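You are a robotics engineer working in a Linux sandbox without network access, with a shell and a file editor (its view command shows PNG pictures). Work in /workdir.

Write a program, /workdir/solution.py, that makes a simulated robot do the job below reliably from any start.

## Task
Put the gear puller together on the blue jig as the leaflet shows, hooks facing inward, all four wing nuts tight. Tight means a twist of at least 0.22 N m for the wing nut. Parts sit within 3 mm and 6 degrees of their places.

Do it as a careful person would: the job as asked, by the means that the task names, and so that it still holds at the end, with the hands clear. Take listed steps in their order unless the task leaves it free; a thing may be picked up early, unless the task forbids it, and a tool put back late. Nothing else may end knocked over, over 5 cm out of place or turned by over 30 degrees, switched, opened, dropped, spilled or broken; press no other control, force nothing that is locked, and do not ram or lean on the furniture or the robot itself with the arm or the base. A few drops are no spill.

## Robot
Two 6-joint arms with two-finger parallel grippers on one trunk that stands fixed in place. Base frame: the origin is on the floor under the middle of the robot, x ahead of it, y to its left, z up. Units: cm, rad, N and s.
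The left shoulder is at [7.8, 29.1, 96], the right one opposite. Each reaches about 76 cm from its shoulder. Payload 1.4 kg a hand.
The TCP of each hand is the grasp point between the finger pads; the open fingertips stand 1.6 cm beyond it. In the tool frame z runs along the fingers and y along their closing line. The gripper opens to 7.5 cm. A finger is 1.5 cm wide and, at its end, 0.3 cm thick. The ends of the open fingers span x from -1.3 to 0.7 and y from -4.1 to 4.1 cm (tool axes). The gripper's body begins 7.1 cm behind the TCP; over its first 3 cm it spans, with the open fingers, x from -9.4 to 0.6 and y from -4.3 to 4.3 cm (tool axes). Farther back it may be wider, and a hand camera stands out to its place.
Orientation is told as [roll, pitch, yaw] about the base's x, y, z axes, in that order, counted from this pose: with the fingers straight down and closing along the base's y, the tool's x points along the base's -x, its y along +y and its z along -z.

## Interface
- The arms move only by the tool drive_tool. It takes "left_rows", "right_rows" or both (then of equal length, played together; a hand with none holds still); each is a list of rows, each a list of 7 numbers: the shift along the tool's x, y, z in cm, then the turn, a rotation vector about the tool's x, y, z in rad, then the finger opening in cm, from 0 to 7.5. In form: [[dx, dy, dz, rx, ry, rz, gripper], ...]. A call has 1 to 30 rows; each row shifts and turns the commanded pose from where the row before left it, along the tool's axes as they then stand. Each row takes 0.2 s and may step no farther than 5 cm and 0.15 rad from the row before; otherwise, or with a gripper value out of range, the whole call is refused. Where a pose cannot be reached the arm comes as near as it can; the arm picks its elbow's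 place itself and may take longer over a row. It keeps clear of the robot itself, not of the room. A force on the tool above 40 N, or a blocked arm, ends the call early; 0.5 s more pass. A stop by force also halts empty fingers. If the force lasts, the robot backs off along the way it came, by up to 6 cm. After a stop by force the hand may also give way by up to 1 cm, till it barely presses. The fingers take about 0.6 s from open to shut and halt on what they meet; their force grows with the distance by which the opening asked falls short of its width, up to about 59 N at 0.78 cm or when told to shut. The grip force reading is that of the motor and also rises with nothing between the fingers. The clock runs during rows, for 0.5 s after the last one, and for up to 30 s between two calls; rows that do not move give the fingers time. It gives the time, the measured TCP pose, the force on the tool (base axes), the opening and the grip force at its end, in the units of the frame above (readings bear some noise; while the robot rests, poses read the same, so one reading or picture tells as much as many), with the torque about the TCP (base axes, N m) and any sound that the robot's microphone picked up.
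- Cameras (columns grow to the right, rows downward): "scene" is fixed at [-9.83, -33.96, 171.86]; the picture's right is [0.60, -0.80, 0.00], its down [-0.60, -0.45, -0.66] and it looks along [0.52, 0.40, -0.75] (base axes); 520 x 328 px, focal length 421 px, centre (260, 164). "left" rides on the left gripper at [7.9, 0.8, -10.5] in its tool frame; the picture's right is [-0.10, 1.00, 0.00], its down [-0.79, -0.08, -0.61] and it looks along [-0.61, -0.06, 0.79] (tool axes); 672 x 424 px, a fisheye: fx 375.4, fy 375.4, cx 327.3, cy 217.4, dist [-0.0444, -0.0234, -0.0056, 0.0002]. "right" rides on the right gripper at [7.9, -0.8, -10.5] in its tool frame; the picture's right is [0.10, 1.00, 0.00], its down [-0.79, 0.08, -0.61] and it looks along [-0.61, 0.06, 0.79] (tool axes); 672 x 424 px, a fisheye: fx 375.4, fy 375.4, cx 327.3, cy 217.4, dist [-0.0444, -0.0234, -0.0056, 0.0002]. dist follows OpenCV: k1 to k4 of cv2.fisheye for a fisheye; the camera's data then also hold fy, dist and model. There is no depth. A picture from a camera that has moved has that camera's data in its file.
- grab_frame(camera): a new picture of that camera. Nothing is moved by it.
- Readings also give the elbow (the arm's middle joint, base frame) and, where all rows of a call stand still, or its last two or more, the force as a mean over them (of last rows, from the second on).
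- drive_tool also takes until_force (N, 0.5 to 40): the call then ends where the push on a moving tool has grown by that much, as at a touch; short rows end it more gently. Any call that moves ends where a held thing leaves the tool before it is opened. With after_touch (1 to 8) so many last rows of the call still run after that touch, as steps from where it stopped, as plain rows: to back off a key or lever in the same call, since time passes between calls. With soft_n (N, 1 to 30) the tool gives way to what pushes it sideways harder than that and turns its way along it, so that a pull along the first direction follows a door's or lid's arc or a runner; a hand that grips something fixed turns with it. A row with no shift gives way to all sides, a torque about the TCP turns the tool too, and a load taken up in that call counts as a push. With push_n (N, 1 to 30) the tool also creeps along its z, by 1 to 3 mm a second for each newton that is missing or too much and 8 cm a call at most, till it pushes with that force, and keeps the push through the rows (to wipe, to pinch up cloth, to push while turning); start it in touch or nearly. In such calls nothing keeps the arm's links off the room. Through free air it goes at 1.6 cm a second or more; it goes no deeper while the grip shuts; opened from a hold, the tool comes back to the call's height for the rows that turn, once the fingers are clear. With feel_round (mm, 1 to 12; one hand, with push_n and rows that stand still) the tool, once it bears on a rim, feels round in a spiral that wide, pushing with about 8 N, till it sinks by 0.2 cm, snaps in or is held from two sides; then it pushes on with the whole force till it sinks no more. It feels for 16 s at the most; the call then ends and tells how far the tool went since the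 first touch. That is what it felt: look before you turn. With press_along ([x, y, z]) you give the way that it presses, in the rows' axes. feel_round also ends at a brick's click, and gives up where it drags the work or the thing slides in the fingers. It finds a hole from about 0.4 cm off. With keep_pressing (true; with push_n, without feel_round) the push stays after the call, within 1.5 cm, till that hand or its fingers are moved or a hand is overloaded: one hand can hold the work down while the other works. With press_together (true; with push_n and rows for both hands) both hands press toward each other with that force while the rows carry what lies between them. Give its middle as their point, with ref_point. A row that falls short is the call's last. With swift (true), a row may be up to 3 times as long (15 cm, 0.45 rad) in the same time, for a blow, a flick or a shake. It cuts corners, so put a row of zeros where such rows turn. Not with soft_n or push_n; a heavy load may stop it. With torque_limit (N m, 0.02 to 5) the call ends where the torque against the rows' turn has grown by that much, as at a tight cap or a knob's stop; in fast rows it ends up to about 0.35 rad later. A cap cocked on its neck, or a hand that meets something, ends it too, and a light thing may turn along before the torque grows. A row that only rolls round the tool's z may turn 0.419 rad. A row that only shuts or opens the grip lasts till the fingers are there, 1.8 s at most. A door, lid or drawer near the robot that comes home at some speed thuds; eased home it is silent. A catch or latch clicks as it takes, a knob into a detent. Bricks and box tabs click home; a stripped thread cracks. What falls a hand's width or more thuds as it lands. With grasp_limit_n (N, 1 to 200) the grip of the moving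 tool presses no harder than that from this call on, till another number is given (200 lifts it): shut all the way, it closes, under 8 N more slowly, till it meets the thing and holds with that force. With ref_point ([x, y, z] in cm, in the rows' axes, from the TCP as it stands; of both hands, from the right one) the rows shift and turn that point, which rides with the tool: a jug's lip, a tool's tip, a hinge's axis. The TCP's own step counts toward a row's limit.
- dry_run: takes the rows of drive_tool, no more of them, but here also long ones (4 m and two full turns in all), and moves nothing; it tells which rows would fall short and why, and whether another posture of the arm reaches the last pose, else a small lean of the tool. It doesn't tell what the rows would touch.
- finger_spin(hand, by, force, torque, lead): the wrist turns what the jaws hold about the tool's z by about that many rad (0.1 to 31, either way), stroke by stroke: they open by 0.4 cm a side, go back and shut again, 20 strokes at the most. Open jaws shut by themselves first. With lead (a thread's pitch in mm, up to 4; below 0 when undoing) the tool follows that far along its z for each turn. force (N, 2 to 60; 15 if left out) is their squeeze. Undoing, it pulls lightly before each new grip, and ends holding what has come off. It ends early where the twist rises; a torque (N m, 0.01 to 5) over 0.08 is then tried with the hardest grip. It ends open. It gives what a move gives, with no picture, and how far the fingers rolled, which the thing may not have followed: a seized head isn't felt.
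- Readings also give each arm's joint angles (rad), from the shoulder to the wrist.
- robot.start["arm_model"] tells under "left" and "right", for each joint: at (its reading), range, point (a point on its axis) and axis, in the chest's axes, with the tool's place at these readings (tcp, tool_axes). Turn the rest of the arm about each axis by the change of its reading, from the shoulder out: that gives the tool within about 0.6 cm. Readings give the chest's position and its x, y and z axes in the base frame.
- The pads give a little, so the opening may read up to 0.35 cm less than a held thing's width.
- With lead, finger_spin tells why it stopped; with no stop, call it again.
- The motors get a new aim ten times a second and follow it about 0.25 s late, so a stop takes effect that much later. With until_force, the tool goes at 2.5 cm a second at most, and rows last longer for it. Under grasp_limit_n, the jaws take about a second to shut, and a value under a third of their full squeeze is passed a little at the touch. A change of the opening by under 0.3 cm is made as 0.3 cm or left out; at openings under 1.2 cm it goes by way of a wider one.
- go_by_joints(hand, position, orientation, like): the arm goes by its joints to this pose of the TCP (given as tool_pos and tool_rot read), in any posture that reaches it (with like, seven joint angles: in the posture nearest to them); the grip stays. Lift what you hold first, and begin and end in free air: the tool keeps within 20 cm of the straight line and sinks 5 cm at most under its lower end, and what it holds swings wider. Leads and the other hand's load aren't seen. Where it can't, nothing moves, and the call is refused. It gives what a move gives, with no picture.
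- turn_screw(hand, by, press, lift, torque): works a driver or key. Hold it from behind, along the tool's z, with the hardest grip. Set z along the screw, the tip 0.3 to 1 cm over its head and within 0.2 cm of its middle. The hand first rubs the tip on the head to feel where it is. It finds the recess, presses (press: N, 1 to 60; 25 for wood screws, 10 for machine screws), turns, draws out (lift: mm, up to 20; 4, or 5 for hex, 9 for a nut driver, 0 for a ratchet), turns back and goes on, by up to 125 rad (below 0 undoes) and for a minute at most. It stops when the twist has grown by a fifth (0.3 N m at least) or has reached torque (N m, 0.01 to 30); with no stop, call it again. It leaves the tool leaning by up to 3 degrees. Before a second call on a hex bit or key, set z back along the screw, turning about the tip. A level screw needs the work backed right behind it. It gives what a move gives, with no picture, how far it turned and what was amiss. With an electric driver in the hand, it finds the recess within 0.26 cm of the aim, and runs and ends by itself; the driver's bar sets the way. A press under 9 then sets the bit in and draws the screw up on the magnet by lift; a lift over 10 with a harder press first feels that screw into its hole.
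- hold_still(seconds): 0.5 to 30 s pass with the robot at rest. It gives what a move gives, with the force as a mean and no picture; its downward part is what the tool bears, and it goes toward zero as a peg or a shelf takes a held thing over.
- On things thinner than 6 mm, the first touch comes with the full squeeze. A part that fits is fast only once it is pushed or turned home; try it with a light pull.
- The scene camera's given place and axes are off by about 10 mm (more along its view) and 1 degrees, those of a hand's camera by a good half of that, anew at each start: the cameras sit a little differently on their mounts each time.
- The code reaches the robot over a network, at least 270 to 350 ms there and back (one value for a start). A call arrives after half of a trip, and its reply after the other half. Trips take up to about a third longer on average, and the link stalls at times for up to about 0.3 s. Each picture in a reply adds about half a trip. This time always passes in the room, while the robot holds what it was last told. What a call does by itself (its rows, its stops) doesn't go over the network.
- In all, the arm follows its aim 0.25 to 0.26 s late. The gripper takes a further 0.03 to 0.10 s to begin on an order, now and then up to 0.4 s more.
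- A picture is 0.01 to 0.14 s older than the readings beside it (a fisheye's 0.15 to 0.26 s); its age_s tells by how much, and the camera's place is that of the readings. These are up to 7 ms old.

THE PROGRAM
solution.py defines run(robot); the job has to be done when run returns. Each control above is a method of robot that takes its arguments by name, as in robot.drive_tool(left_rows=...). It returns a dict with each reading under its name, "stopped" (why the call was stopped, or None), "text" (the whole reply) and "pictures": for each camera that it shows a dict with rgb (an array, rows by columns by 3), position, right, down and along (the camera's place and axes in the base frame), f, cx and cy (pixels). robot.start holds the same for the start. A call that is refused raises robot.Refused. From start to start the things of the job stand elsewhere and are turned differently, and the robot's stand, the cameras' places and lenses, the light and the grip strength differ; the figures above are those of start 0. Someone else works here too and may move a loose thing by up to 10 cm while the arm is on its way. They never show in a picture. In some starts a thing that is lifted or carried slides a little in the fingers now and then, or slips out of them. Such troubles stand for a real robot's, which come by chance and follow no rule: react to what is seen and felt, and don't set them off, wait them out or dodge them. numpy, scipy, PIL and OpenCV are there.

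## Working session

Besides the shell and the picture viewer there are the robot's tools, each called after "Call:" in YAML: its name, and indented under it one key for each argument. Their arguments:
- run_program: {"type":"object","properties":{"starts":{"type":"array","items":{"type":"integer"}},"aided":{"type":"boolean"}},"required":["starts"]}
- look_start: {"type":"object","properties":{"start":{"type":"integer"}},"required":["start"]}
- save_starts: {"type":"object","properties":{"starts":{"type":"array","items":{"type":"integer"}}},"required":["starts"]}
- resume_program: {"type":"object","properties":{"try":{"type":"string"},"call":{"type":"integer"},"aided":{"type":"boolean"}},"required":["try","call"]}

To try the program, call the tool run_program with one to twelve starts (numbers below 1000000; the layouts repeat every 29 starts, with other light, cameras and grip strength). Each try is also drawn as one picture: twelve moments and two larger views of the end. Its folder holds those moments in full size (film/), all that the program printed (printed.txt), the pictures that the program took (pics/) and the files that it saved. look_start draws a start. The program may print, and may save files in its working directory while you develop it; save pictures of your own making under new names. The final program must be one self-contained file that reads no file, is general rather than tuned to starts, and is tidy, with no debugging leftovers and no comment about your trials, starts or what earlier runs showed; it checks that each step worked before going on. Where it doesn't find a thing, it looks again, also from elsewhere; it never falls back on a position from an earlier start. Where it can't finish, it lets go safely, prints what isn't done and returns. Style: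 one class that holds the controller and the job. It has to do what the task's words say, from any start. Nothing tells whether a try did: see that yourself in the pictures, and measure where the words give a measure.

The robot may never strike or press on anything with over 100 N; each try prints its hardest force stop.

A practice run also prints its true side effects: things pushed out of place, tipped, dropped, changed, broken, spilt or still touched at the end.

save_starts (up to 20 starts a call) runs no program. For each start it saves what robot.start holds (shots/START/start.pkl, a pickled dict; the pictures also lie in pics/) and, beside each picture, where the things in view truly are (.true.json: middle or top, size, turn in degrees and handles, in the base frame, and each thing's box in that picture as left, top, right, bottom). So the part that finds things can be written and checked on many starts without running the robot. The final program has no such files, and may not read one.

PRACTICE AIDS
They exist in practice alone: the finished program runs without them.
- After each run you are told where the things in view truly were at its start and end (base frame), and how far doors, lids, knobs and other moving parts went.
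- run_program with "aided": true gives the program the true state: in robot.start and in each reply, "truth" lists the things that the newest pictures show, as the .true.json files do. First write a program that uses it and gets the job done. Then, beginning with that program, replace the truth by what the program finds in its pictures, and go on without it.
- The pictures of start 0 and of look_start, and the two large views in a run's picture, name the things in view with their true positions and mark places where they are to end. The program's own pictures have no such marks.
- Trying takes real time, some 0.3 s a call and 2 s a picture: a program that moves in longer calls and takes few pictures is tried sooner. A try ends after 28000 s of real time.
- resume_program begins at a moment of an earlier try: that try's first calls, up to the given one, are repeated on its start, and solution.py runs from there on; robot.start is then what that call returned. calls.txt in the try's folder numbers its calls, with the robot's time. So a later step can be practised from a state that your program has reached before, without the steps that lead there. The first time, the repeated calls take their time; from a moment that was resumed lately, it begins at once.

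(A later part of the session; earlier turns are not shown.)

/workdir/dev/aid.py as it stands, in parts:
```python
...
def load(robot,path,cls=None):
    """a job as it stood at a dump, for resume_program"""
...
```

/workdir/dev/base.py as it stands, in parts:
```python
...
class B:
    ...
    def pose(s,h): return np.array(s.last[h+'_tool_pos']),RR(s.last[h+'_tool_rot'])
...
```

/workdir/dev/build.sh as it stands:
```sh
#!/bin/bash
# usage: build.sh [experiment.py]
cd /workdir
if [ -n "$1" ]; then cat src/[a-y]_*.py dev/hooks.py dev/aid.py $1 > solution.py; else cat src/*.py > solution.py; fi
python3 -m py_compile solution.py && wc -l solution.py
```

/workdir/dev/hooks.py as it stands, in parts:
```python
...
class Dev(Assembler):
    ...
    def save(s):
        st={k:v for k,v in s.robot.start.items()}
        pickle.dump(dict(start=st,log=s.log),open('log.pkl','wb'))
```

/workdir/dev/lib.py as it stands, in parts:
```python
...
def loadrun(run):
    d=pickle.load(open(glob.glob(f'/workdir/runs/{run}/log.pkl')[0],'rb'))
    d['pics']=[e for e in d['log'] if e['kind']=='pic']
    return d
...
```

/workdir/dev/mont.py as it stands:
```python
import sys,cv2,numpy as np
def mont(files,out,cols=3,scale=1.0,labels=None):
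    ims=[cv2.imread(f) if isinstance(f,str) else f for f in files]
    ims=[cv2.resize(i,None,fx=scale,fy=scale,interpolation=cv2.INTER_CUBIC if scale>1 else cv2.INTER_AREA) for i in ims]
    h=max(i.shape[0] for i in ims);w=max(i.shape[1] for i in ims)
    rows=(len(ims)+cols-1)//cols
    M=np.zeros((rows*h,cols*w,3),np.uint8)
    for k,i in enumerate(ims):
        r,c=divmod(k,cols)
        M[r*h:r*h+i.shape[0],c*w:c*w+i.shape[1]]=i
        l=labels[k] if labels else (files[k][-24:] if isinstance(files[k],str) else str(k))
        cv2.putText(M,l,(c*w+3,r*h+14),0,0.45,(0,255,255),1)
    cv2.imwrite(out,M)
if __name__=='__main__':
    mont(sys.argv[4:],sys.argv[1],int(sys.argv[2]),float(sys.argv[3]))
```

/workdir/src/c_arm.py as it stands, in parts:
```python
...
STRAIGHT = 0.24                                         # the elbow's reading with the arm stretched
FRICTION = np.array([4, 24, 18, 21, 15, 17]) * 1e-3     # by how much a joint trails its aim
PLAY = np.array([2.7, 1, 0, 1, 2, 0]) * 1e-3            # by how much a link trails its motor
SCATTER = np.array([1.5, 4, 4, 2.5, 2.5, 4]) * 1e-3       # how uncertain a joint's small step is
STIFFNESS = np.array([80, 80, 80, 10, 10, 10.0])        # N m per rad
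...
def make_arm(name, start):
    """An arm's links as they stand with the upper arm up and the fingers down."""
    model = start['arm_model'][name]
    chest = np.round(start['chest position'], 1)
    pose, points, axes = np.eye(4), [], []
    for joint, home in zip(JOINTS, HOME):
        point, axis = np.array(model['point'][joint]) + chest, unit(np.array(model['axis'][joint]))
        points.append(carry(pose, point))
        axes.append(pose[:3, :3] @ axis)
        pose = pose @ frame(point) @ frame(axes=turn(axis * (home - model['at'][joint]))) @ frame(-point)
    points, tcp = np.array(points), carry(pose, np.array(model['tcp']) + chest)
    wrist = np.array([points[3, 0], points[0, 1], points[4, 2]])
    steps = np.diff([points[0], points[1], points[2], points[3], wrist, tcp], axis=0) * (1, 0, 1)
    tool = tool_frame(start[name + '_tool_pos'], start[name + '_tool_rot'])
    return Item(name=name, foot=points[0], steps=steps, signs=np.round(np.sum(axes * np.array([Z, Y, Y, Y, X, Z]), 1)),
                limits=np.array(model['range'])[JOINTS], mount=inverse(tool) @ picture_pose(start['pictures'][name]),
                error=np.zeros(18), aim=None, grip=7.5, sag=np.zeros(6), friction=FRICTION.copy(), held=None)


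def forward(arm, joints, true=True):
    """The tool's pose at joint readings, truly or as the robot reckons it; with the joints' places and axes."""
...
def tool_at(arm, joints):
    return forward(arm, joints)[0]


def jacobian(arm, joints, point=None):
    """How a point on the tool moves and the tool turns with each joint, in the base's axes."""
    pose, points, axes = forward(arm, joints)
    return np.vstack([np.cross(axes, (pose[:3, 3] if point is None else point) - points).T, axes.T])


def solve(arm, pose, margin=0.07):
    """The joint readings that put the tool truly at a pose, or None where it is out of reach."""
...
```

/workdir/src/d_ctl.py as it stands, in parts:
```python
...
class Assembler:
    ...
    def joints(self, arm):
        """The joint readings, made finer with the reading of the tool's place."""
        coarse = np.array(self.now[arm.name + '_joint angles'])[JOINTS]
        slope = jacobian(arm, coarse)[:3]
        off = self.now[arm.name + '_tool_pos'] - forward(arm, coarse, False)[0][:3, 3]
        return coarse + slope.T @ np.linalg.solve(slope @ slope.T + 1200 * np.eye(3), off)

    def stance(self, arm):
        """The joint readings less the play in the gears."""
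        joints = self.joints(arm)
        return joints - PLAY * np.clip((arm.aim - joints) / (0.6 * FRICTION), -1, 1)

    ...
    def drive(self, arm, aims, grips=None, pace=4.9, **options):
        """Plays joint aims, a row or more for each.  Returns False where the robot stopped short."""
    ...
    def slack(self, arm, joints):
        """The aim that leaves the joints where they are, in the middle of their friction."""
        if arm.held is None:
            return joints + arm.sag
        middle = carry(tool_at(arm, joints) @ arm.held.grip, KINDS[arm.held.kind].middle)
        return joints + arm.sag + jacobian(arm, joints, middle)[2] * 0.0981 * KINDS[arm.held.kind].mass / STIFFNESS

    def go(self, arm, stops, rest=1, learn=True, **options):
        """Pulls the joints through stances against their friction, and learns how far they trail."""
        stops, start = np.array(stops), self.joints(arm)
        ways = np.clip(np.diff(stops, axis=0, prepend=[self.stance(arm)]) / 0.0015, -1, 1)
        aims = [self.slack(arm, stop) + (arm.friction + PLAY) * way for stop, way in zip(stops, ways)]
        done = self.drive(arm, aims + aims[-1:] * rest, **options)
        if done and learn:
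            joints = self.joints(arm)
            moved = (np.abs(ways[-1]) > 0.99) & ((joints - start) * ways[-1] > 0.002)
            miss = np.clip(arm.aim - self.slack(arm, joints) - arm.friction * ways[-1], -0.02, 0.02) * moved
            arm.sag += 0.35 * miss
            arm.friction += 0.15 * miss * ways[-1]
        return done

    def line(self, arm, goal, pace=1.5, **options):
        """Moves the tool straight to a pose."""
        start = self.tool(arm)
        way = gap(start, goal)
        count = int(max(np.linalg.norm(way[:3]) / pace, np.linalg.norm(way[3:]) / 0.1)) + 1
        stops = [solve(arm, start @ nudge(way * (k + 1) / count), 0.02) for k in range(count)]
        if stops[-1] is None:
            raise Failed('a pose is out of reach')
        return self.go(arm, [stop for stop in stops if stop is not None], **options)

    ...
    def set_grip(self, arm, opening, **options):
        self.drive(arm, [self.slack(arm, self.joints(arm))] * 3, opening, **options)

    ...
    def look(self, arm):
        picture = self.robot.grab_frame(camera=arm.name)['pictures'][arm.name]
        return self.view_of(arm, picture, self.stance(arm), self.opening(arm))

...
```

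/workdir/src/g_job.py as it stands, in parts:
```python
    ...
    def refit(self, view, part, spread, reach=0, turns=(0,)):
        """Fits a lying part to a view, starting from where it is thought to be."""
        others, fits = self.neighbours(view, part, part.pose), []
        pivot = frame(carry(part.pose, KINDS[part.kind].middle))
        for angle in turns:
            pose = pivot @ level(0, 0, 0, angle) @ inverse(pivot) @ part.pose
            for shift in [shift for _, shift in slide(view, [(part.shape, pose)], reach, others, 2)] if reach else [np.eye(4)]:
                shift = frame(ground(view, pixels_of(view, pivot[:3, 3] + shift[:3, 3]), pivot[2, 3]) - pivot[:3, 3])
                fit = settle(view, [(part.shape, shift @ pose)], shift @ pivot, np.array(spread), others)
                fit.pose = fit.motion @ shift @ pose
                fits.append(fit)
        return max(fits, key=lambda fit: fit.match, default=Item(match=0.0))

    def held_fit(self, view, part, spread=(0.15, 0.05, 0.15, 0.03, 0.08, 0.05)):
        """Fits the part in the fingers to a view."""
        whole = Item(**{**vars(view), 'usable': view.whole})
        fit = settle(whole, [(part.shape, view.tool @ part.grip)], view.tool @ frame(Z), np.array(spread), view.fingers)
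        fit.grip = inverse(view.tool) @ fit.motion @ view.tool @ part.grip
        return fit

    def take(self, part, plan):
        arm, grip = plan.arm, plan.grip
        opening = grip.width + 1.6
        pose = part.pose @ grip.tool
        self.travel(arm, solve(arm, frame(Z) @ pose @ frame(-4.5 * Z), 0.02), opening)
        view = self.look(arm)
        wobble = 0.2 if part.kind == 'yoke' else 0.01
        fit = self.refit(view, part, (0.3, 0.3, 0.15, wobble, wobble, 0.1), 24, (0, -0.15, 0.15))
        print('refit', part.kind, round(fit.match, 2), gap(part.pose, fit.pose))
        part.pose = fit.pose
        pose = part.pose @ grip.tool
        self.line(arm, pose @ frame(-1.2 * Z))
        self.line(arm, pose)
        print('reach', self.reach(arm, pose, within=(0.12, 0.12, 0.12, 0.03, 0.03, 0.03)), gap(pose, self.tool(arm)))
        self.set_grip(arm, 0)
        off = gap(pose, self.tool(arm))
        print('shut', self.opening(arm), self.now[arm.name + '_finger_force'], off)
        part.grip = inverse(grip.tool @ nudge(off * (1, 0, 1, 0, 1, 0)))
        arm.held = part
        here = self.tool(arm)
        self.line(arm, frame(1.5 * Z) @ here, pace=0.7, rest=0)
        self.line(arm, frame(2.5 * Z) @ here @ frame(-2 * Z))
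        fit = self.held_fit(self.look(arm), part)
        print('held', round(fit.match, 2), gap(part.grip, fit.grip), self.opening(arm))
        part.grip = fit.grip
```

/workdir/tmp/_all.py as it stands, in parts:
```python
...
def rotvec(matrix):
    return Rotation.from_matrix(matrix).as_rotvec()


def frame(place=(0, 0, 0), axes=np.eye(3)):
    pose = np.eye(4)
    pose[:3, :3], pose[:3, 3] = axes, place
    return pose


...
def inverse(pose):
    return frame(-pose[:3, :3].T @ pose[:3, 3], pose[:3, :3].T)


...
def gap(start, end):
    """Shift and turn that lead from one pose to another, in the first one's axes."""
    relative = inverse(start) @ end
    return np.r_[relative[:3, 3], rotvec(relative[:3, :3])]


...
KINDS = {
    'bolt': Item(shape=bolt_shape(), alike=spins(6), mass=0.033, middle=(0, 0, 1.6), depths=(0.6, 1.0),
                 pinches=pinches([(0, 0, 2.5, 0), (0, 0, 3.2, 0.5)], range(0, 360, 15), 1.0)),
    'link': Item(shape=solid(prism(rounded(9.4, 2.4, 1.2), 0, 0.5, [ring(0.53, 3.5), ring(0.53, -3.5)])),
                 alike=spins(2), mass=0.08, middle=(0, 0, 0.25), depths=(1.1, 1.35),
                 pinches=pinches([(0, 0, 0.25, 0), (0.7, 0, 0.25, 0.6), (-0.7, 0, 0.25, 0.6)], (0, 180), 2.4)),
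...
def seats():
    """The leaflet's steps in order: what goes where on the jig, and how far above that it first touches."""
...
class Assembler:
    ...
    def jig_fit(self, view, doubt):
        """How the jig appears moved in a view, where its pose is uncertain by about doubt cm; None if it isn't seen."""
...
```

Call:
resume_program:
  try: "010_start22"
  call: 37
  aided: true

```text
start 22: the program ran to its end; ended at 479 s after 257 calls; force stops 0; side effects: none; picture: runs/011_start22/film.png
truly, at the start (base frame, cm): puller yoke middle [54.0, 40.2, 76.6], turned 84.0 degrees; puller jaw middle [28.5, 31.0, 75.5], turned 177.0 degrees; puller jaw middle [51.4, 6.0, 75.6], turned 75.0 degrees; link bolt middle [54.3, -2.1, 76.0], turned 137.0 degrees; puller link middle [48.4, -28.3, 75.9], turned 0.0 degrees; brass washer middle [32.8, -28.3, 75.8], turned -90.0 degrees; link bolt middle [45.3, -22.7, 76.0], turned -176.0 degrees; puller link middle [48.4, -34.1, 75.9], turned 0.0 degrees; brass washer middle [32.8, -34.1, 75.8], turned -90.0 degrees; link bolt middle [25.3, -21.8, 76.0], turned 66.0 degrees; puller link middle [48.4, -39.9, 75.9], turned 0.0 degrees; brass washer middle [32.8, -39.9, 75.8], turned -90.0 degrees; link bolt middle [29.2, -51.9, 76.0], turned 13.0 degrees; puller link middle [48.4, -45.7, 75.9], turned 0.0 degrees; brass washer middle [32.8, -45.7, 75.8], turned -90.0 degrees; wing nut middle [22.2, -44.9, 75.1], turned 51.0 degrees
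truly, at the end (base frame, cm): puller yoke middle [54.0, 40.2, 76.6], turned 84.0 degrees; puller jaw middle [28.5, 31.0, 75.5], turned 177.0 degrees; puller jaw middle [51.4, 6.0, 75.6], turned 75.0 degrees; link bolt middle [54.3, -2.1, 76.0], turned 137.0 degrees; puller link middle [48.4, -28.3, 75.9], turned 0.0 degrees; brass washer middle [32.8, -28.3, 75.8], turned -90.0 degrees; link bolt middle [45.3, -22.7, 76.0], turned -176.0 degrees; puller link middle [48.4, -34.1, 75.9], turned 0.0 degrees; brass washer middle [32.8, -34.1, 75.8], turned -90.0 degrees; link bolt middle [25.3, -21.8, 76.0], turned 66.0 degrees; puller link middle [48.4, -39.9, 75.9], turned 0.0 degrees; brass washer middle [32.8, -39.9, 75.8], turned -90.0 degrees; link bolt middle [29.2, -51.9, 76.0], turned 13.0 degrees; puller link middle [48.4, -45.7, 75.9], turned 0.0 degrees; brass washer middle [32.8, -45.7, 75.8], turned -90.0 degrees; wing nut middle [22.2, -44.9, 75.1], turned 51.0 degrees
ed [  -1.6   -1.8    0.5   -1.5   -0.2   -2.0]
  see centred 0.89 [  -0.5    0.3   -0.4] [  -2.3    0.1    1.5]
[-1  1  1  1 -1  1] [  -0.0   -2.2    7.4    2.3   -4.6    2.6] [   0.2   -0.2    1.8   -0.1    1.9    3.0]
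  see dir 0.89 [   0.2    0.6    0.5] [  -3.7   -4.0    2.6]
[ 1 -1  1 -1  1 -1] [  -2.3  -19.3    1.5   -4.5   -8.4   -4.5] [   1.3    0.9    0.8    0.3    2.2    1.1]
  see dir 0.89 [  -0.1   -0.9   -1.3] [   1.3    5.3   -4.2]
   centred [  -1.7   -1.3    2.4    1.7   -4.1   -1.0]
  see centred 0.88 [   0.2   -0.6   -0.1] [  -1.2    1.4   -1.5]
[-1 -1 -1 -1 -1 -1] [  -3.0  -12.8   -7.8    2.4   -5.7   -2.8] [   0.7   -0.0    1.5    1.4    0.5    1.9]
  see dir 0.89 [  -1.6    0.7   -1.3] [  -5.0    3.9    2.1]
[ 1 -1  1  1  1 -1] [   1.4  -18.7    0.1    3.8   -5.2   -5.4] [   0.1    1.9    1.9   -0.1    2.0    2.0]
  see dir 0.89 [   0.3   -0.5   -1.0] [   1.6    2.7   -3.5]
   centred [  -0.1    0.1    3.6   -2.4   -3.9   -2.0]
  see centred 0.89 [   0.6   -1.0   -0.4] [  -2.1    0.3   -1.8]
[-1 -1 -1  1 -1 -1] [  -4.6  -13.4  -11.3   -4.6   -7.5   -2.7] [   0.0    0.1    2.3    3.6   -0.0    1.0]
  see dir 0.88 [  -0.4    1.0   -1.1] [  -2.5   -0.8    0.4]
[ 1 -1  1  1  1  1] [   1.8  -18.8    1.2    2.3   -7.6    3.7] [   0.0    0.9    3.1    0.0    2.0    0.0]
  see dir 0.88 [   0.5   -0.3   -1.2] [   1.2    1.8   -1.8]
   centred [   0.3   -0.9    2.0   -3.9   -2.1    0.0]
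  see centred 0.89 [   0.4   -0.9   -0.2] [  -1.5    1.4   -2.4]
ramp 1
0:0 4:0 8:0 12:0 16:0 20:1 24:1 28:2 32:2 36:4 40:16 44:18 48:18 52:29 56:32 60:34 64:34 68:34 72:49 68:49 64:49 60:49 56:49 52:49 48:49 44:49 40:48 36:48 32:48 28:48 24:47 20:47 16:46 12:46 8:46 4:46 0:32 -4:32 -8:31 -12:30 -16:19 -20:18 -24:18 -28:9 -32:7 -36:6 -40:-8 -44:-8 -48:-10 -52:-15 -56:-18 -60:-20 -64:-25 -68:-29
ramp 2
0:1 4:1 8:2 12:3 16:3 20:7 24:7 28:14 32:21 36:31 40:31 44:31 48:31 52:42 56:49 60:50 64:56 68:64 72:65 68:66 64:66 60:65 56:66 52:64 48:64 44:61 40:61 36:44 32:33 28:33 24:33 20:33 16:32 12:32 8:14 4:14 0:7 -4:7 -8:0 -12:-5 -16:-7 -20:-12 -24:-12 -28:-12 -32:-21 -36:-25 -40:-39 -44:-39 -48:-39 -52:-41 -56:-48 -60:-49 -64:-56 -68:-56
ramp 3
0:-0 4:-0 8:-0 12:1 16:1 20:5 24:8 28:12 32:14 36:14 40:24 44:26 48:26 52:40 56:40 60:43 64:45 68:47 72:62 68:66 64:66 60:66 56:64 52:64 48:64 44:64 40:64 36:59 32:59 28:57 24:55 20:55 16:38 12:38 8:36 4:36 0:35 -4:20 -8:16 -12:14 -16:8 -20:7 -24:5 -28:1 -32:1 -36:1 -40:-13 -44:-14 -48:-14 -52:-27 -56:-30 -60:-35 -64:-37 -68:-43
```

```bash
cd /workdir; head -100 runs/011_start22/printed.txt | cut -c1-200
```

```text
['stopped', 'text', 'time_s', 'left_tool_pos', 'left_tool_rot', 'left_ft_force', 'left_moment', 'left_opening', 'left_finger_force', 'left_joint angles', 'left_elbow', 'right_tool_pos', 'right_tool_ro
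fast
4.7 [  -0.8    3.5    9.1   -1.4   -2.2    0.8] [  -2.1   -1.5   -3.7] [0.1, -0.2, 0.1]
  see fast 0.89 [   0.5   -1.0   -0.2] [  -1.0    0.4   -2.1]
5.1 [   4.3    6.3   15.8   -6.5    3.5   -1.5] [  -3.6   -0.9   -6.6] [-0.9, -1.0, -1.1]
4.3 [   4.5    8.1   12.5   -5.6    1.4   -2.4] [  -3.4   -0.3   -6.7] [0.7, 0.7, -0.7]
4.4 [   4.0    6.3    7.3   -5.0   -1.6   -2.0] [  -2.4    0.9   -4.6] [0.2, 0.0, -0.5]
4.3 [   2.1    3.7   15.3   -6.7    3.4   -1.5] [  -2.5   -1.3   -5.4] [-0.1, -0.4, -0.2]
  see fast 0.90 [  -1.1    0.9   -0.4] [  -2.9    0.8    2.2]
5.1 [   2.0    0.9    8.6   -6.7    1.2    0.1] [  -1.0    0.1   -2.5] [0.1, 0.1, -0.2]
4.3 [   2.4    5.0   10.5   -5.0    6.4   -0.7] [  -1.7   -1.2   -4.8] [1.3, 0.9, 0.6]
4.5 [   1.2   -1.7   13.7   -7.6   -0.8    0.2] [  -1.7   -0.4   -2.6] [2.0, 1.2, -0.4]
slow
4.9 [  -2.5    9.1    6.7   -5.5   -1.9   -1.9] [  -0.7   -1.8   -5.7] [0.1, -0.3, -1.2]
  see slow 0.89 [   0.6   -1.1   -0.4] [  -1.6    1.0   -2.9]
5.5 [  -3.8   -1.6    4.9   -3.2    4.9   -0.1] [   1.2   -2.3   -0.5] [2.6, 2.5, 0.5]
5.0 [   3.5   -2.3    6.7    0.2   -2.3    1.6] [  -2.5    0.8   -0.6] [-1.3, -2.1, -0.7]
5.0 [   1.8    9.0    7.8   -4.1   -0.8   -0.3] [  -2.3   -0.5   -6.0] [-0.5, -0.7, -1.0]
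4.8 [   5.0    5.4    9.7   -2.7    4.2   -0.2] [  -3.1   -0.2   -4.7] [1.5, 0.5, 0.1]
  see slow 0.89 [  -1.0    0.7   -0.5] [  -2.5    1.2    4.4]
5.6 [  -1.1    9.4    1.4    3.3    2.5   -0.6] [  -1.3   -2.1   -4.5] [2.9, 3.3, 0.1]
5.0 [  -2.3   -0.2   -5.5    3.9   -3.3   -0.6] [   0.8   -0.1    1.4] [0.2, 0.0, 0.7]
4.9 [  -2.1    5.1    1.2    4.1   -1.7    2.1] [  -1.2   -1.6   -2.5] [-1.1, 0.8, -0.3]
fast2
6.2 [   3.4    6.2    4.2   -0.2    6.7    1.7] [  -1.8   -0.6   -3.8] [1.3, 2.5, 0.1]
  see fast2 0.89 [  -1.1    0.8   -0.6] [  -2.3    1.0    3.5]
6.7 [   4.1    0.1   -1.8    3.2    5.4    2.2] [  -0.9    0.7    0.4] [0.9, 2.0, 0.2]
6.3 [  -4.4    9.5    0.4    0.3   -0.8   -0.1] [   0.2   -2.4   -4.3] [0.8, 0.0, 0.5]
6.1 [   5.9    6.7   -6.3    1.9    5.4    0.1] [  -0.7    1.8   -1.5] [4.1, 3.1, 1.7]
6.1 [  -3.3   19.3    9.1    0.0   -7.4    1.0] [  -3.3   -2.9  -11.1] [2.6, 2.3, 0.3]
  see fast2 0.89 [   0.4   -1.4   -0.7] [  -1.2    2.6   -3.6]
6.9 [   4.4    1.4    2.3    1.0    6.2   -0.3] [  -1.4    0.3   -1.2] [2.1, 1.5, 0.6]
6.1 [   0.2    5.1   -2.8    2.0    5.9    2.5] [   0.2   -0.9   -1.6] [3.7, 2.9, 1.0]
6.1 [  -2.2    8.5    4.6   -3.1    2.5   -0.3] [  -0.3   -2.0   -4.9] [-1.3, -1.6, -0.6]
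directional
[-1  1  1 -1  1  1] [  -4.0   -4.3    6.3    1.7   -4.0    3.3] [   0.1   -0.2    1.5    0.5    0.0    1.0]
  see dir 0.89 [  -0.9    1.2    0.6] [   1.0    0.9    3.1]
[ 1 -1  1  1  1 -1] [   1.8  -15.5    5.9    2.8   -8.5   -3.1] [   0.3    0.2    0.0    0.2    1.9    4.0]
  see dir 0.89 [   0.5   -0.7   -1.2] [   0.9    2.1   -4.6]
   centred [  -0.1   -0.5    2.3   -3.0   -2.0   -2.0]
  see centred 0.89 [   0.6   -1.0   -0.3] [  -0.9    0.9   -2.4]
[ 1  1  1  1  1 -1] [  -1.1    4.8   -4.4    5.8   -9.3   -2.1] [   0.9    0.8    0.1    0.3    1.4    1.1]
  see dir 0.89 [   1.1   -0.8    0.6] [   2.1   -0.5   -5.9]
[ 1  1  1 -1 -1 -1] [   1.0   -5.7   14.1    9.5   -5.1    2.1] [   0.3    2.0   -0.0    0.0    2.1   -0.0]
  see dir 0.89 [   1.1   -1.9    0.6] [  -3.8   -1.9   -4.9]
   centred [  -1.0   -1.5    0.4   -0.1   -3.7   -0.1]
  see centred 0.89 [   0.2   -1.0   -0.1] [  -1.6    1.2   -3.2]
[ 1 -1  1 -1 -1  1] [   1.5  -12.9   12.4    3.8   -4.7    1.9] [   0.2    0.7    1.0    5.5    2.1    1.0]
  see dir 0.89 [   0.4   -2.0   -1.2] [  -5.6    2.1   -1.6]
[ 1  1 -1 -1  1  1] [   0.2   -3.6   -1.1   -0.1   -7.4   -0.8] [   1.4    1.5    0.1    1.8    4.2    0.9]
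  see dir 0.89 [   0.4   -1.1    0.7] [   2.1    2.8   -2.6]
   centred [  -1.3   -1.0    1.6   -1.8   -4.2    0.1]
  see centred 0.89 [   0.4   -1.1   -0.3] [  -1.7    0.7   -1.5]
[-1  1 -1 -1  1  1] [  -4.6   -0.8    4.1   -2.1   -2.8    2.4] [   1.1    4.9    6.0   -0.1   -0.3    4.1]
  see dir 0.88 [  -1.2    1.6    0.4] [   1.6    2.3    5.3]
[ 1 -1  1 -1  1  1] [  -0.1  -17.4    3.1   -4.8   -7.1    3.9] [   0.7    0.6    0.2    1.1    3.1   -0.0]
  see dir 0.90 [   0.1   -1.2   -1.1] [   0.5    4.5   -2.0]
   centred [  -0.4   -0.9    1.4    1.4   -2.8   -2.0]
  see centred 0.89 [   0.3   -1.1   -0.3] [  -1.1    1.7   -3.6]
[-1  1 -1  1  1 -1] [  -0.2   -5.7   -2.1    0.5  -10.7    2.3] [  -0.1    0.1    0.5    4.4   -0.0    2.0]
  see dir 0.89 [  -0.4    1.5    0.5] [   1.7   -0.8    1.5]
[-1 -1 -1 -1 -1 -1] [  -4.2   -7.2  -18.9    8.5   -9.0   -1.1] [   0.1    0.0    1.9   -0.2   -0.0    2.0]
  see dir 0.88 [  -1.6    0.7   -1.3] [  -4.7    3.5    1.2]
   centred [  -1.6   -1.8    0.5   -1.5   -0.2   -2.0]
  see centred 0.89 [  -0.5    0.3   -0.4] [  -2.3    0.1    1.5]
[-1  1  1  1 -1  1] [  -0.0   -2.2    7.4    2.3   -4.6    2.6] [   0.2   -0.2    1.8   -0.1    1.9    3.0]
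  see dir 0.89 [   0.2    0.6    0.5] [  -3.7   -4.0    2.6]
[ 1 -1  1 -1  1 -1] [  -2.3  -19.3    1.5   -4.5   -8.4   -4.5] [   1.3    0.9    0.8    0.3    2.2    1.1]
  see dir 0.89 [  -0.1   -0.9   -1.3] [   1.3    5.3   -4.2]
   centred [  -1.7   -1.3    2.4    1.7   -4.1   -1.0]
  see centred 0.88 [   0.2   -0.6   -0.1] [  -1.2    1.4   -1.5]
[-1 -1 -1 -1 -1 -1] [  -3.0  -12.8   -7.8    2.4   -5.7   -2.8] [   0.7   -0.0    1.5    1.4    0.5    1.9]
  see dir 0.89 [  -1.6    0.7   -1.3] [  -5.0    3.9    2.1]
[ 1 -1  1  1  1 -1] [   1.4  -18.7    0.1    3.8   -5.2   -5.4] [   0.1    1.9    1.9   -0.1    2.0    2.0]
  see dir 0.89 [   0.3   -0.5   -1.0] [   1.6    2.7   -3.5]
   centred [  -0.1    0.1    3.6   -2.4   -3.9   -2.0]
  see centred 0.89 [   0.6   -1.0   -0.4] [  -2.1    0.3   -1.8]
[-1 -1 -1  1 -1 -1] [  -4.6  -13.4  -11.3   -4.6   -7.5   -2.7] [   0.0    0.1    2.3    3.6   -0.0    1.0]
  see dir 0.88 [  -0.4    1.0   -1.1] [  -2.5   -0.8    0.4]
[ 1 -1  1  1  1  1] [   1.8  -18.8    1.2    2.3   -7.6    3.7] [   0.0    0.9    3.1    0.0    2.0    0.0]
  see dir 0.88 [   0.5   -0.3   -1.2] [   1.2    1.8   -1.8]
   centred [   0.3   -0.9    2.0   -3.9   -2.1    0.0]
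  see centred 0.89 [   0.4   -0.9   -0.2] [  -1.5    1.4   -2.4]
ramp 1
0:0 4:0 8:0 12:0 16:0 20:1 24:1 28:2 32:2 36:4 40:16 44:18 48:18 52:29 56:32 60:34 64:34 68:34 72:49 68:49 64:49 60:49 56:49 52:49 48:49 44:49 40:48 36:48 32:48 28:48 24:47 20:47 16:46 12:46 8:46 4:46
ramp 2
0:1 4:1 8:2 12:3 16:3 20:7 24:7 28:14 32:21 36:31 40:31 44:31 48:31 52:42 56:49 60:50 64:56 68:64 72:65 68:66 64:66 60:65 56:66 52:64 48:64 44:61 40:61 36:44 32:33 28:33 24:33 20:33 16:32 12:32 8:14 4
ramp 3
0:-0 4:-0 8:-0 12:1 16:1 20:5 24:8 28:12 32:14 36:14 40:24 44:26 48:26 52:40 56:40 60:43 64:45 68:47 72:62 68:66 64:66 60:66 56:64 52:64 48:64 44:64 40:64 36:59 32:59 28:57 24:55 20:55 16:38 12:38 8:3
```

```bash
cd /workdir; python3 - <<'E'
import pickle,numpy as np
np.set_printoptions(precision=2,suppress=True,linewidth=220)
d=pickle.load(open('runs/011_start22/log.pkl','rb'))['log']
S=[];state=np.zeros(6);last=np.zeros(6)
for e in d:
    if e['kind']=='move':
        dq=e['q']-e['q0']; big=np.abs(e['aim']-e['q'])>0.003
    if e['kind']=='see':
        if e['tag']=='dir': last=np.sign(e['aim']-e['q'])
        S.append((e,last.copy()))
for e,l in S:
    J=e['J']; W=np.r_[[1/0.02]*3,[1/0.001]*3]
    x=np.linalg.solve((J*W[:,None]).T@(J*W[:,None])+np.eye(6)/0.004**2,(J*W[:,None]).T@(e['d']*W))
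    print('%8s'%e['tag'],l.astype(int),np.round((e['aim']-e['q'])*1e3).astype(int),x*1e3)
def fit(feat,tags):
    A=[];b=[]
    for e,l in S:
        if e['tag'] in tags:
            W=np.r_[[1/0.02]*3,[1/0.001]*3]; A.append(np.hstack([np.eye(6)]+[e['J']*f for f in feat(e,l)])*W[:,None]); b.append(e['d']*W)
    A=np.vstack(A);b=np.concatenate(b);x=np.linalg.lstsq(A,b,rcond=None)[0]; r=(A@x-b).reshape(-1,6)
    print(x[6:].reshape(-1,6),'res',r.std(0)*np.r_[[.2]*3,[1]*3])
T=('dir','centred')
fit(lambda e,l:[l*1e-3],T);fit(lambda e,l:[(e['aim']-e['q'])],T);fit(lambda e,l:[l*1e-3,(e['aim']-e['q'])],T)
E
```

```text
    fast [0 0 0 0 0 0] [ 1 -3 -9  1  2 -1] [-2.05  0.45 -0.08  0.46  0.62 -0.05]
    fast [0 0 0 0 0 0] [ -2  -4 -15   7  -3   2] [3.4  0.77 0.24 1.04 1.88 0.88]
    slow [0 0 0 0 0 0] [ 3 -9 -7  6  2  2] [-2.32  1.21 -0.6   0.81  0.74  0.49]
    slow [0 0 0 0 0 0] [ -5  -5 -10   3  -4   0] [ 3.07  1.1   0.06  1.    1.2  -1.34]
   fast2 [0 0 0 0 0 0] [-3 -6 -4  0 -7 -2] [ 3.14  0.93  0.57  0.53  1.1  -0.48]
   fast2 [0 0 0 0 0 0] [  3 -19  -9   0   7  -1] [-3.11  1.28  0.73  0.72 -0.38  0.44]
     dir [-1  1  1 -1  1  1] [ -8  28  10 -19  19  13] [ 2.8  -0.95 -0.74  1.59 -1.39 -0.12]
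     dir [ 1 -1  1  1  1 -1] [  2 -39  12  18  22 -16] [-2.6   2.49  0.16 -1.44 -1.67  2.01]
 centred [ 1 -1  1  1  1 -1] [ 0  0 -2  3  2 -2] [-2.35  0.99 -0.53  0.6   0.27  0.06]
     dir [ 1  1  1  1  1 -1] [  4  18  22  15  23 -18] [-3.43 -0.55 -1.6   0.25 -1.16  2.39]
     dir [ 1  1  1 -1 -1 -1] [  3  28   4 -11 -18 -15] [-3.27 -1.1  -0.29  1.87  4.12  1.08]
 centred [ 1  1  1 -1 -1 -1] [ 1  1  0  0 -4  0] [-1.89  0.2   0.28  1.27  0.76  1.13]
     dir [ 1 -1  1 -1 -1  1] [  2 -36   5 -12 -18  14] [-2.7   2.43  0.65  1.55  3.15 -1.26]
     dir [ 1  1 -1 -1  1  1] [  2  26 -19 -19  18  17] [-3.37 -1.01 -0.55  2.35 -3.08 -0.4 ]
 centred [ 1  1 -1 -1  1  1] [ 1  1  2 -2  4  0] [-1.9   0.42  0.41  0.67  0.95 -0.45]
     dir [-1  1 -1 -1  1  1] [ -7  20  -8 -23  18  11] [ 3.52 -0.22 -1.26  1.98 -2.63 -1.47]
     dir [ 1 -1  1 -1  1  1] [  3 -41  15 -25  19  13] [-3.1   2.08  0.98  0.27 -2.81 -0.9 ]
 centred [ 1 -1  1 -1  1  1] [ 0 -1 -1  1  3  2] [-2.37  0.53  0.31  1.06  0.09  1.17]
     dir [-1  1 -1  1  1 -1] [ -4  30 -20  16  26 -13] [ 2.7  -0.14 -1.76  0.01 -0.85  1.27]
     dir [-1 -1 -1 -1 -1 -1] [ -8 -31 -35 -13 -24 -16] [3.58 2.64 0.86 1.73 1.79 2.08]
 centred [-1 -1 -1 -1 -1 -1] [-2 -2  1 -2  0 -2] [1.8  0.67 0.26 0.4  1.67 0.16]
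     dir [-1  1  1  1 -1  1] [ -4  26   9  19 -18  11] [ 2.57 -0.13 -2.    0.56  4.95 -0.53]
     dir [ 1 -1  1 -1  1 -1] [  5 -42  16 -25  21 -20] [-2.97  2.47  1.04 -0.01 -3.7   1.4 ]
 centred [ 1 -1  1 -1  1 -1] [ 2 -1 -2  2  4 -1] [-1.2   0.71 -0.63  1.39  0.19  0.25]
     dir [-1 -1 -1 -1 -1 -1] [ -6 -37 -24 -17 -20 -18] [3.59 2.9  0.25 2.32 1.75 1.22]
     dir [ 1 -1  1  1  1 -1] [  3 -41  16  17  18 -20] [-2.21  2.14  0.08 -0.95 -2.57  1.46]
 centred [ 1 -1  1  1  1 -1] [ 0  0 -4  2  4 -2] [-1.85  1.28 -0.81  0.67  1.49 -0.16]
     dir [-1 -1 -1  1 -1 -1] [ -9 -37 -27  22 -22 -19] [ 2.88  2.88 -0.84 -1.47  2.37  2.2 ]
     dir [ 1 -1  1  1  1  1] [  2 -42  14  19  21  13] [-1.88  2.9  -0.53 -1.73 -1.87  0.06]
 centred [ 1 -1  1  1  1  1] [ 0 -1 -2  4  2  0] [-1.84  1.13 -0.92  1.36  0.52  0.43]
[[-2.79 -1.41 -0.21 -1.2  -2.07 -0.85]] res [0.28 0.27 0.42 1.38 1.24 1.06]
[[-0.61 -0.06 -0.03 -0.07 -0.14 -0.08]] res [0.27 0.36 0.12 1.2  0.79 1.14]
[[-1.63 -0.13  0.34 -0.7  -0.19  0.15]
 [-0.28 -0.06 -0.04 -0.04 -0.12 -0.09]] res [0.2  0.25 0.13 1.18 0.69 0.84]
```

```bash
cd /workdir; cat > dev/fric.py <<'E'
exec(open('/workdir/dev/lib.py').read())
for run in sys.argv[1:]:
    d=loadrun(run); st=d['start'] if 'arm_model' in d['start'] else loadrun('010_start22')['start']
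    for h in ('left','right'):
        a=make_arm(h,st); M=[e for e in d['log'] if e['kind']=='move' and e['h']==h and 'q0' in e]
        if len(M)<10: continue
        print(run,h,len(M))
        for k in range(6):
            A=[];b=[]
            for e in M:
                dq=e['q'][k]-e['q0'][k]; t=e['aim'][k]-e['q'][k]
                if abs(dq)>0.01 and abs(t)<0.06 and np.sign(dq)==np.sign(t) and e['op']>0:
                    P,pts,ax=forward(a,e['q'],False); w=(pts[3]+P[:3,3])/2
                    r=np.hypot(*(w-pts[k])[:2])/40 if k in(1,2) else np.hypot(*(w-pts[0])[:2])/40 if k==0 else 0; s=np.sign(dq)
                    A.append([s,1,s*(r-1)*(k<3),(r-1)*(k<3)]); b.append(t*1e3)
            A=np.array(A);b=np.array(b); x=np.linalg.solve(A.T@A+np.eye(4)*0.05,A.T@b); print('  ',k,len(b),np.round(x,1),'res %.1f'%(A@x-b).std())
E
python3 dev/fric.py 010_start22 010_start12; ls runs/009_start5 runs/008_start4
```

```text
010_start22 right 87
   0 15 [ 6.8  0.7 -3.6  0.2] res 2.4
   1 40 [28.5 -4.7 19.7 -5.3] res 4.3
   2 35 [21.8  0.5  6.7 12.8] res 8.4
   3 40 [21.3 -0.1  0.   0. ] res 4.6
   4 20 [21.6 -0.4  0.   0. ] res 3.6
   5 26 [16.3 -0.3  0.   0. ] res 2.3
010_start12 left 66
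   0 18 [  5.8  -0.  -10.2   3.1] res 2.4
   1 36 [29.4 -1.5 21.2  4. ] res 4.2
   2 34 [22.4 -6.1 10.3  0.2] res 8.6
   3 39 [20.1  2.1  0.   0. ] res 4.8
   4 17 [20.4 -2.6  0.   0. ] res 5.8
   5 21 [18.  -1.2  0.   0. ] res 4.5
010_start12 right 26
   0 11 [ 6.7  1.3 -4.4 -3.1] res 1.6
   1 17 [28.6 -4.3 24.4 -6.1] res 4.9
   2 16 [ 18.   -8.8   2.4 -13.8] res 9.3
   3 16 [20.  -1.6  0.   0. ] res 7.7
   4 13 [19.5 -0.   0.   0. ] res 2.9
   5 14 [13.1 -0.7  0.   0. ] res 2.9
runs/008_start4:
calls.txt
film
film.png
log.pkl
pics
printed.txt
solution.py

runs/009_start5:
calls.txt
film
film.png
log.pkl
pics
printed.txt
solution.py
```

```bash
cd /workdir; python3 - <<'E'
import re
p='src/c_arm.py'; s=open(p).read()
s=s.replace('''FRICTION = np.array([4, 24, 18, 21, 15, 17]) * 1e-3     # by how much a joint trails its aim
PLAY = np.array([2.7, 1, 0, 1, 2, 0]) * 1e-3            # by how much a link trails its motor
SCATTER = np.array([1.5, 4, 4, 2.5, 2.5, 4]) * 1e-3       # how uncertain a joint's small step is''',
'''FRICTION = np.array([8, 30, 20, 21, 22, 17]) * 1e-3     # by how much a link trails its aim
PLAY = np.array([2.7, 1.6, 0.6, 1.4, 2.7, 1.2]) * 1e-3  # by how much a link trails its motor
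SCATTER = np.array([2.5, 5, 7, 4, 3.5, 3]) * 1e-3       # how uncertain a joint's small step is''')
s=s.replace("sag=np.zeros(6), friction=FRICTION.copy()","sag=np.array([0, -4, -5, 0, 0, 0]) * 1e-3, friction=FRICTION.copy()")
open(p,'w').write(s)
p='src/d_ctl.py'; s=open(p).read()
s=s.replace("np.clip((arm.aim - joints) / (0.6 * FRICTION), -1, 1)","np.clip((arm.aim - joints) / (0.8 * FRICTION - 1.6 * PLAY), -1, 1)")
a=s.index('    def go(self'); b=s.index('    def line(self')
s=s[:a]+'''    def friction(self, arm, joints):
        """By how much each joint trails its aim: the shoulder the more, the farther the arm reaches."""
        tool, points, _ = forward(arm, joints)
        return arm.friction + np.eye(6)[1] * 5e-4 * (np.hypot(*((points[3] + tool[:3, 3]) / 2 - points[1])[:2]) - 40)

    def go(self, arm, stops, rest=1, learn=True, **options):
        """Pulls the joints through stances against their friction, and learns how far they trail."""
        stops, start = np.array(stops), self.stance(arm)
        ways = np.clip(np.diff(stops, axis=0, prepend=[start]) / 0.0015, -1, 1)
        aims = [self.slack(arm, stop) + self.friction(arm, stop) * way for stop, way in zip(stops, ways)]
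        done = self.drive(arm, aims + aims[-1:] * rest, **options)
        if done and learn:
            stance = self.stance(arm)
            moved = (np.abs(ways[-1]) > 0.99) & ((stance - start) * ways[-1] > 0.004)
            miss = np.clip(stops[-1] - stance, -0.012, 0.012) * moved
            arm.sag += (0, 0.2, 0.2, 0.15, 0.1, 0.05) * miss
            arm.friction += 0.08 * miss * ways[-1]
        return done

'''+s[b:]
s=s.replace("[self.slack(arm, self.joints(arm))] * 3","[self.slack(arm, self.stance(arm))] * 3")
open(p,'w').write(s)
p='src/g_job.py'; s=open(p).read()
s=s.replace("24, (0, -0.15, 0.15))","50, (0, -0.15, 0.15))").replace("reach, others, 2)]","reach, others, 3)]")
open(p,'w').write(s)
E
cat > dev/e5.py <<'E'
import traceback,sys
def rel(j,arm,part,goal):
    P=j.tool(arm)@part.grip; return np.r_[(P[:3,3]-goal[:3,3])*10,np.degrees(rotvec(P[:3,:3]@goal[:3,:3].T))]
def sight(j,arm,part,seat,tag):
    v=j.look(arm); j.log[-1]['tag']=tag; f=j.held_fit(v,part,(0.08,0.04,0.08,0.02,0.04,0.04)); d=gap(part.grip,f.grip); part.grip=f.grip
    g=j.jig_fit(v,0.2); goal=(g.motion if g else np.eye(4))@seat
    print(tag,'held %.2f jig %.2f'%(f.match,g.match if g else 0),'dgrip',d[:3]*10,np.degrees(d[3:]),'fix',(goal[:3,3]-seat[:3,3])*10,'rel',rel(j,arm,part,goal)); j.log[-1].update(grip=part.grip,kind2=part.kind,goal=goal)
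    return goal
def tap(j,arm,part,want,push=3,lift=0.25):
    """want: pose of the part at its first touch"""
    q=j.stance(arm); P=tool_at(arm,q)@part.grip; J=jacobian(arm,q,P[:3,3])
    miss=np.r_[want[:3,3]-P[:3,3],rotvec(want[:3,:3]@P[:3,:3].T)]
    step=np.zeros(6); step[[1,3,4,5]]=np.linalg.solve(J[[0,1,2,5]][:,[1,3,4,5]],miss[[0,1,2,5]])
    t=q+step; f=j.friction(arm,t); base=j.slack(arm,t); sh=np.eye(6)[1]
    way=np.clip(step/0.002,-1,1)*(0,0,0,1,1,1)
    up=sh*(lift/J[2,1]-f[1]); load=J[2]*-push/100/STIFFNESS
    first=j.slack(arm,q); first[1]=base[1]
    j.drive(arm,[first+up]*2+[base+up+f*way]*2+[base+f*way*0.5+sh*(f[1]+load[1]*0.5),base+sh*f[1]+load,base+sh*f[1]+load])
    return base+sh*f[1]+load,f
def wiggle(j,arm,centre,f,amp,turns=2,twist=0.02,n=6):
    aims=[]
    for k in range(turns*n):
        a=2*np.pi*k/n; aims.append(centre+np.r_[0,0,0,(f[3]+amp)*np.cos(a),(f[4]+amp)*np.sin(a),(f[5]+twist)*np.sin(a*0.75)])
    j.drive(arm,aims+[centre])
def run(robot):
    j=load(robot,'/workdir/runs/010_start22/state_b2.pkl'); L,R=j.arms; arm=R; part=R.held
    R.friction=FRICTION.copy(); R.sag=np.array([0,-4,-5,0,0,0])*1e-3
    np.set_printoptions(formatter={'float':lambda x:'%5.1f'%x})
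    rng=np.random.default_rng(1)
    try:
        seat=j.seats[2]; S=min([j.jig.pose@seat.pose@m for m in KINDS['bolt'].alike],key=lambda G:np.linalg.norm(gap(G,j.tool(arm)@part.grip)[3:]))
        goal=sight(j,arm,part,S,'hover')
        for k in range(40):
            off=np.r_[rng.normal(0,0.1,2),0]
            want=frame(Z*seat.drop+off)@goal
            if rel(j,arm,part,goal)[2]<5:
                j.line(arm,frame(Z*1.2)@j.tool(arm),learn=False); j.line(arm,frame(Z*0.4)@want@inverse(part.grip))
                if k%4==0: goal=sight(j,arm,part,S,'again')
            c,f=tap(j,arm,part,want); r=rel(j,arm,part,goal); s='%d want %s tap %s'%(k,off[:2]*10,r)
            if r[2]>3:
                amp=(0.01,0.02,0.035)[k%3]
                wiggle(j,arm,c,f,amp); s+=' wig%.0f %s'%(amp*1e3,rel(j,arm,part,goal))
            print(s)
    except Exception: traceback.print_exc(file=sys.stdout)
    finally: j.save()
E
dev/build.sh dev/e5.py
```

```text
1084 solution.py
```

Call:
resume_program:
  try: "010_start22"
  call: 122

```text
start 22: the program ran to its end; ended at 492 s after 130 calls; force stops 0; side effects: pu bolt2 is still touched; picture: runs/012_start22/film.png
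truly, at the start (base frame, cm): puller yoke middle [54.0, 40.2, 76.6], turned 84.0 degrees; puller jaw middle [28.5, 31.0, 75.5], turned 177.0 degrees; puller jaw middle [51.4, 6.0, 75.6], turned 75.0 degrees; link bolt middle [54.3, -2.1, 76.0], turned 137.0 degrees; puller link middle [48.4, -28.3, 75.9], turned 0.0 degrees; brass washer middle [32.8, -28.3, 75.8], turned -90.0 degrees; link bolt middle [45.3, -22.7, 76.0], turned -176.0 degrees; puller link middle [48.4, -34.1, 75.9], turned 0.0 degrees; brass washer middle [32.8, -34.1, 75.8], turned -90.0 degrees; link bolt middle [25.3, -21.8, 76.0], turned 66.0 degrees; puller link middle [48.4, -39.9, 75.9], turned 0.0 degrees; brass washer middle [32.8, -39.9, 75.8], turned -90.0 degrees; link bolt middle [29.2, -51.9, 76.0], turned 13.0 degrees; puller link middle [48.4, -45.7, 75.9], turned 0.0 degrees; brass washer middle [32.8, -45.7, 75.8], turned -90.0 degrees; wing nut middle [22.2, -44.9, 75.1], turned 51.0 degrees
truly, at the end (base frame, cm): puller yoke middle [54.0, 40.2, 76.6], turned 84.0 degrees; puller jaw middle [28.5, 31.0, 75.5], turned 177.0 degrees; puller jaw middle [51.4, 6.0, 75.6], turned 75.0 degrees; link bolt middle [54.3, -2.1, 76.0], turned 137.0 degrees; puller link middle [48.4, -28.3, 75.9], turned 0.0 degrees; link bolt middle [49.8, -4.9, 77.6], turned 179.0 degrees; puller link middle [48.4, -34.1, 75.9], turned 0.0 degrees; brass washer middle [32.8, -34.1, 75.8], turned -90.0 degrees; link bolt middle [38.0, 1.0, 77.8], turned 60.0 degrees; puller link middle [48.4, -39.9, 75.9], turned 0.0 degrees; brass washer middle [32.8, -39.9, 75.8], turned -90.0 degrees; link bolt middle [46.0, 1.0, 77.6], turned 118.0 degrees; puller link middle [48.4, -45.7, 75.9], turned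 0.0 degrees; brass washer middle [32.8, -45.7, 75.8], turned -90.0 degrees; wing nut middle [22.2, -44.9, 75.1], turned 51.0 degrees; wing nut middle [38.4, -39.7, 76.0], turned -43.0 degrees
ant [  0.6   0.7] tap [ -0.0   0.4   3.5  -0.3   0.2   0.3] wig35 [  1.0   0.4   0.1  -0.2   0.4  -0.5]
18 want [ -0.5  -1.6] tap [  0.2  -2.5   4.9  -0.2   0.2   0.0] wig10 [ -0.5  -2.3   4.7  -0.1   0.4  -0.3]
19 want [  0.2   0.1] tap [  1.1  -0.2   1.8   0.1   0.2  -0.2]
again held 0.67 jig 0.88 dgrip [ -0.1  -0.0  -0.0] [ -0.0   0.2  -0.1] fix [  0.2   0.7   1.6] rel [ -1.8  -2.8   8.5  -0.4   0.2  -0.2]
20 want [ -1.2  -0.7] tap [ -2.9  -3.0   3.6  -0.4   0.5   0.2] wig35 [ -2.2  -3.5   3.7  -0.3   0.6  -0.4]
21 want [ -0.1  -0.9] tap [ -0.1  -1.0   0.9  -0.2   0.4  -0.1]
22 want [ -0.1   0.1] tap [  0.7  -2.0   3.2  -0.0   0.1  -0.2] wig20 [  0.7  -1.1  -0.8   0.1   0.3  -0.6]
23 want [  0.0  -0.5] tap [  0.7  -1.3   0.2  -0.2   0.4  -0.0]
again held 0.61 jig 0.87 dgrip [  0.1  -0.0  -0.0] [ -0.0  -0.1  -0.0] fix [ -0.3   0.1   0.3] rel [  1.2   1.1  10.9   0.1   0.1  -0.0]
24 want [  0.6   0.9] tap [  0.5  -0.3   2.7  -0.2   0.4  -0.0]
25 want [  0.3  -0.8] tap [  0.0  -2.0   5.0   0.0   0.1  -0.1] wig20 [  0.4  -2.4   5.0   0.0   0.2  -0.4]
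26 want [  0.7  -0.5] tap [  0.0   0.5   0.3   0.4   0.2   0.3]
27 want [  0.9  -1.1] tap [  0.8  -0.1   1.1   0.1   0.2   0.1]
again held 0.65 jig 0.87 dgrip [  0.0   0.0  -0.1] [  0.1   0.1   0.0] fix [ -0.8  -0.1   0.2] rel [  0.6  -0.1  10.0   0.0   0.1   0.2]
28 want [  0.9  -0.0] tap [  1.3  -0.1   1.0  -0.0   0.3   0.1]
29 want [ -1.2  -0.3] tap [ -1.1  -3.1   5.2  -0.0   0.3  -0.1] wig35 [ -1.3  -2.9   5.2   0.2   0.5  -0.4]
30 want [  0.1   0.3] tap [ -1.6  -0.6   5.5   0.6   0.6   0.2] wig10 [ -1.5  -0.8   5.3   0.7   0.6  -0.1]
31 want [ -1.0  -1.1] tap [ -0.8  -1.0   5.4   0.7   0.6  -0.2] wig20 [ -1.1  -1.1   5.5   0.7   0.7  -0.1]
32 want [  0.2  -0.5] tap [  1.4  -0.5   0.6   0.8   0.4  -0.1]
33 want [  0.2   0.8] tap [  1.1  -2.3   5.2   0.2   0.4  -0.1] wig10 [  0.6  -2.3   5.3   0.2   0.5  -0.4]
34 want [ -1.6   0.3] tap [ -1.3   0.5   5.1   0.8   1.0   0.2] wig20 [ -1.6   0.3   5.3   0.9   1.1  -0.2]
35 want [  1.2  -0.3] tap [  1.2   0.1   1.2   0.8   0.7   0.2]
again held 0.63 jig 0.86 dgrip [  0.2  -0.0  -0.0] [  0.0  -0.2  -0.2] fix [ -0.7   0.7   0.3] rel [ -0.0  -1.6   8.9   0.1   0.1  -0.4]
36 want [ -0.8   0.8] tap [  1.4  -0.8   0.1   0.4   0.3  -0.2]
37 want [  0.3   0.9] tap [  2.1  -1.5   1.1   0.1   0.5  -0.3]
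38 want [ -0.3  -1.5] tap [  0.9  -3.0   4.8   0.1   0.1  -0.3] wig35 [  0.7  -3.4   4.9   0.1   0.3  -0.3]
39 want [ -0.1  -0.4] tap [  2.2  -1.3   2.0   0.4   0.2  -0.3]
```

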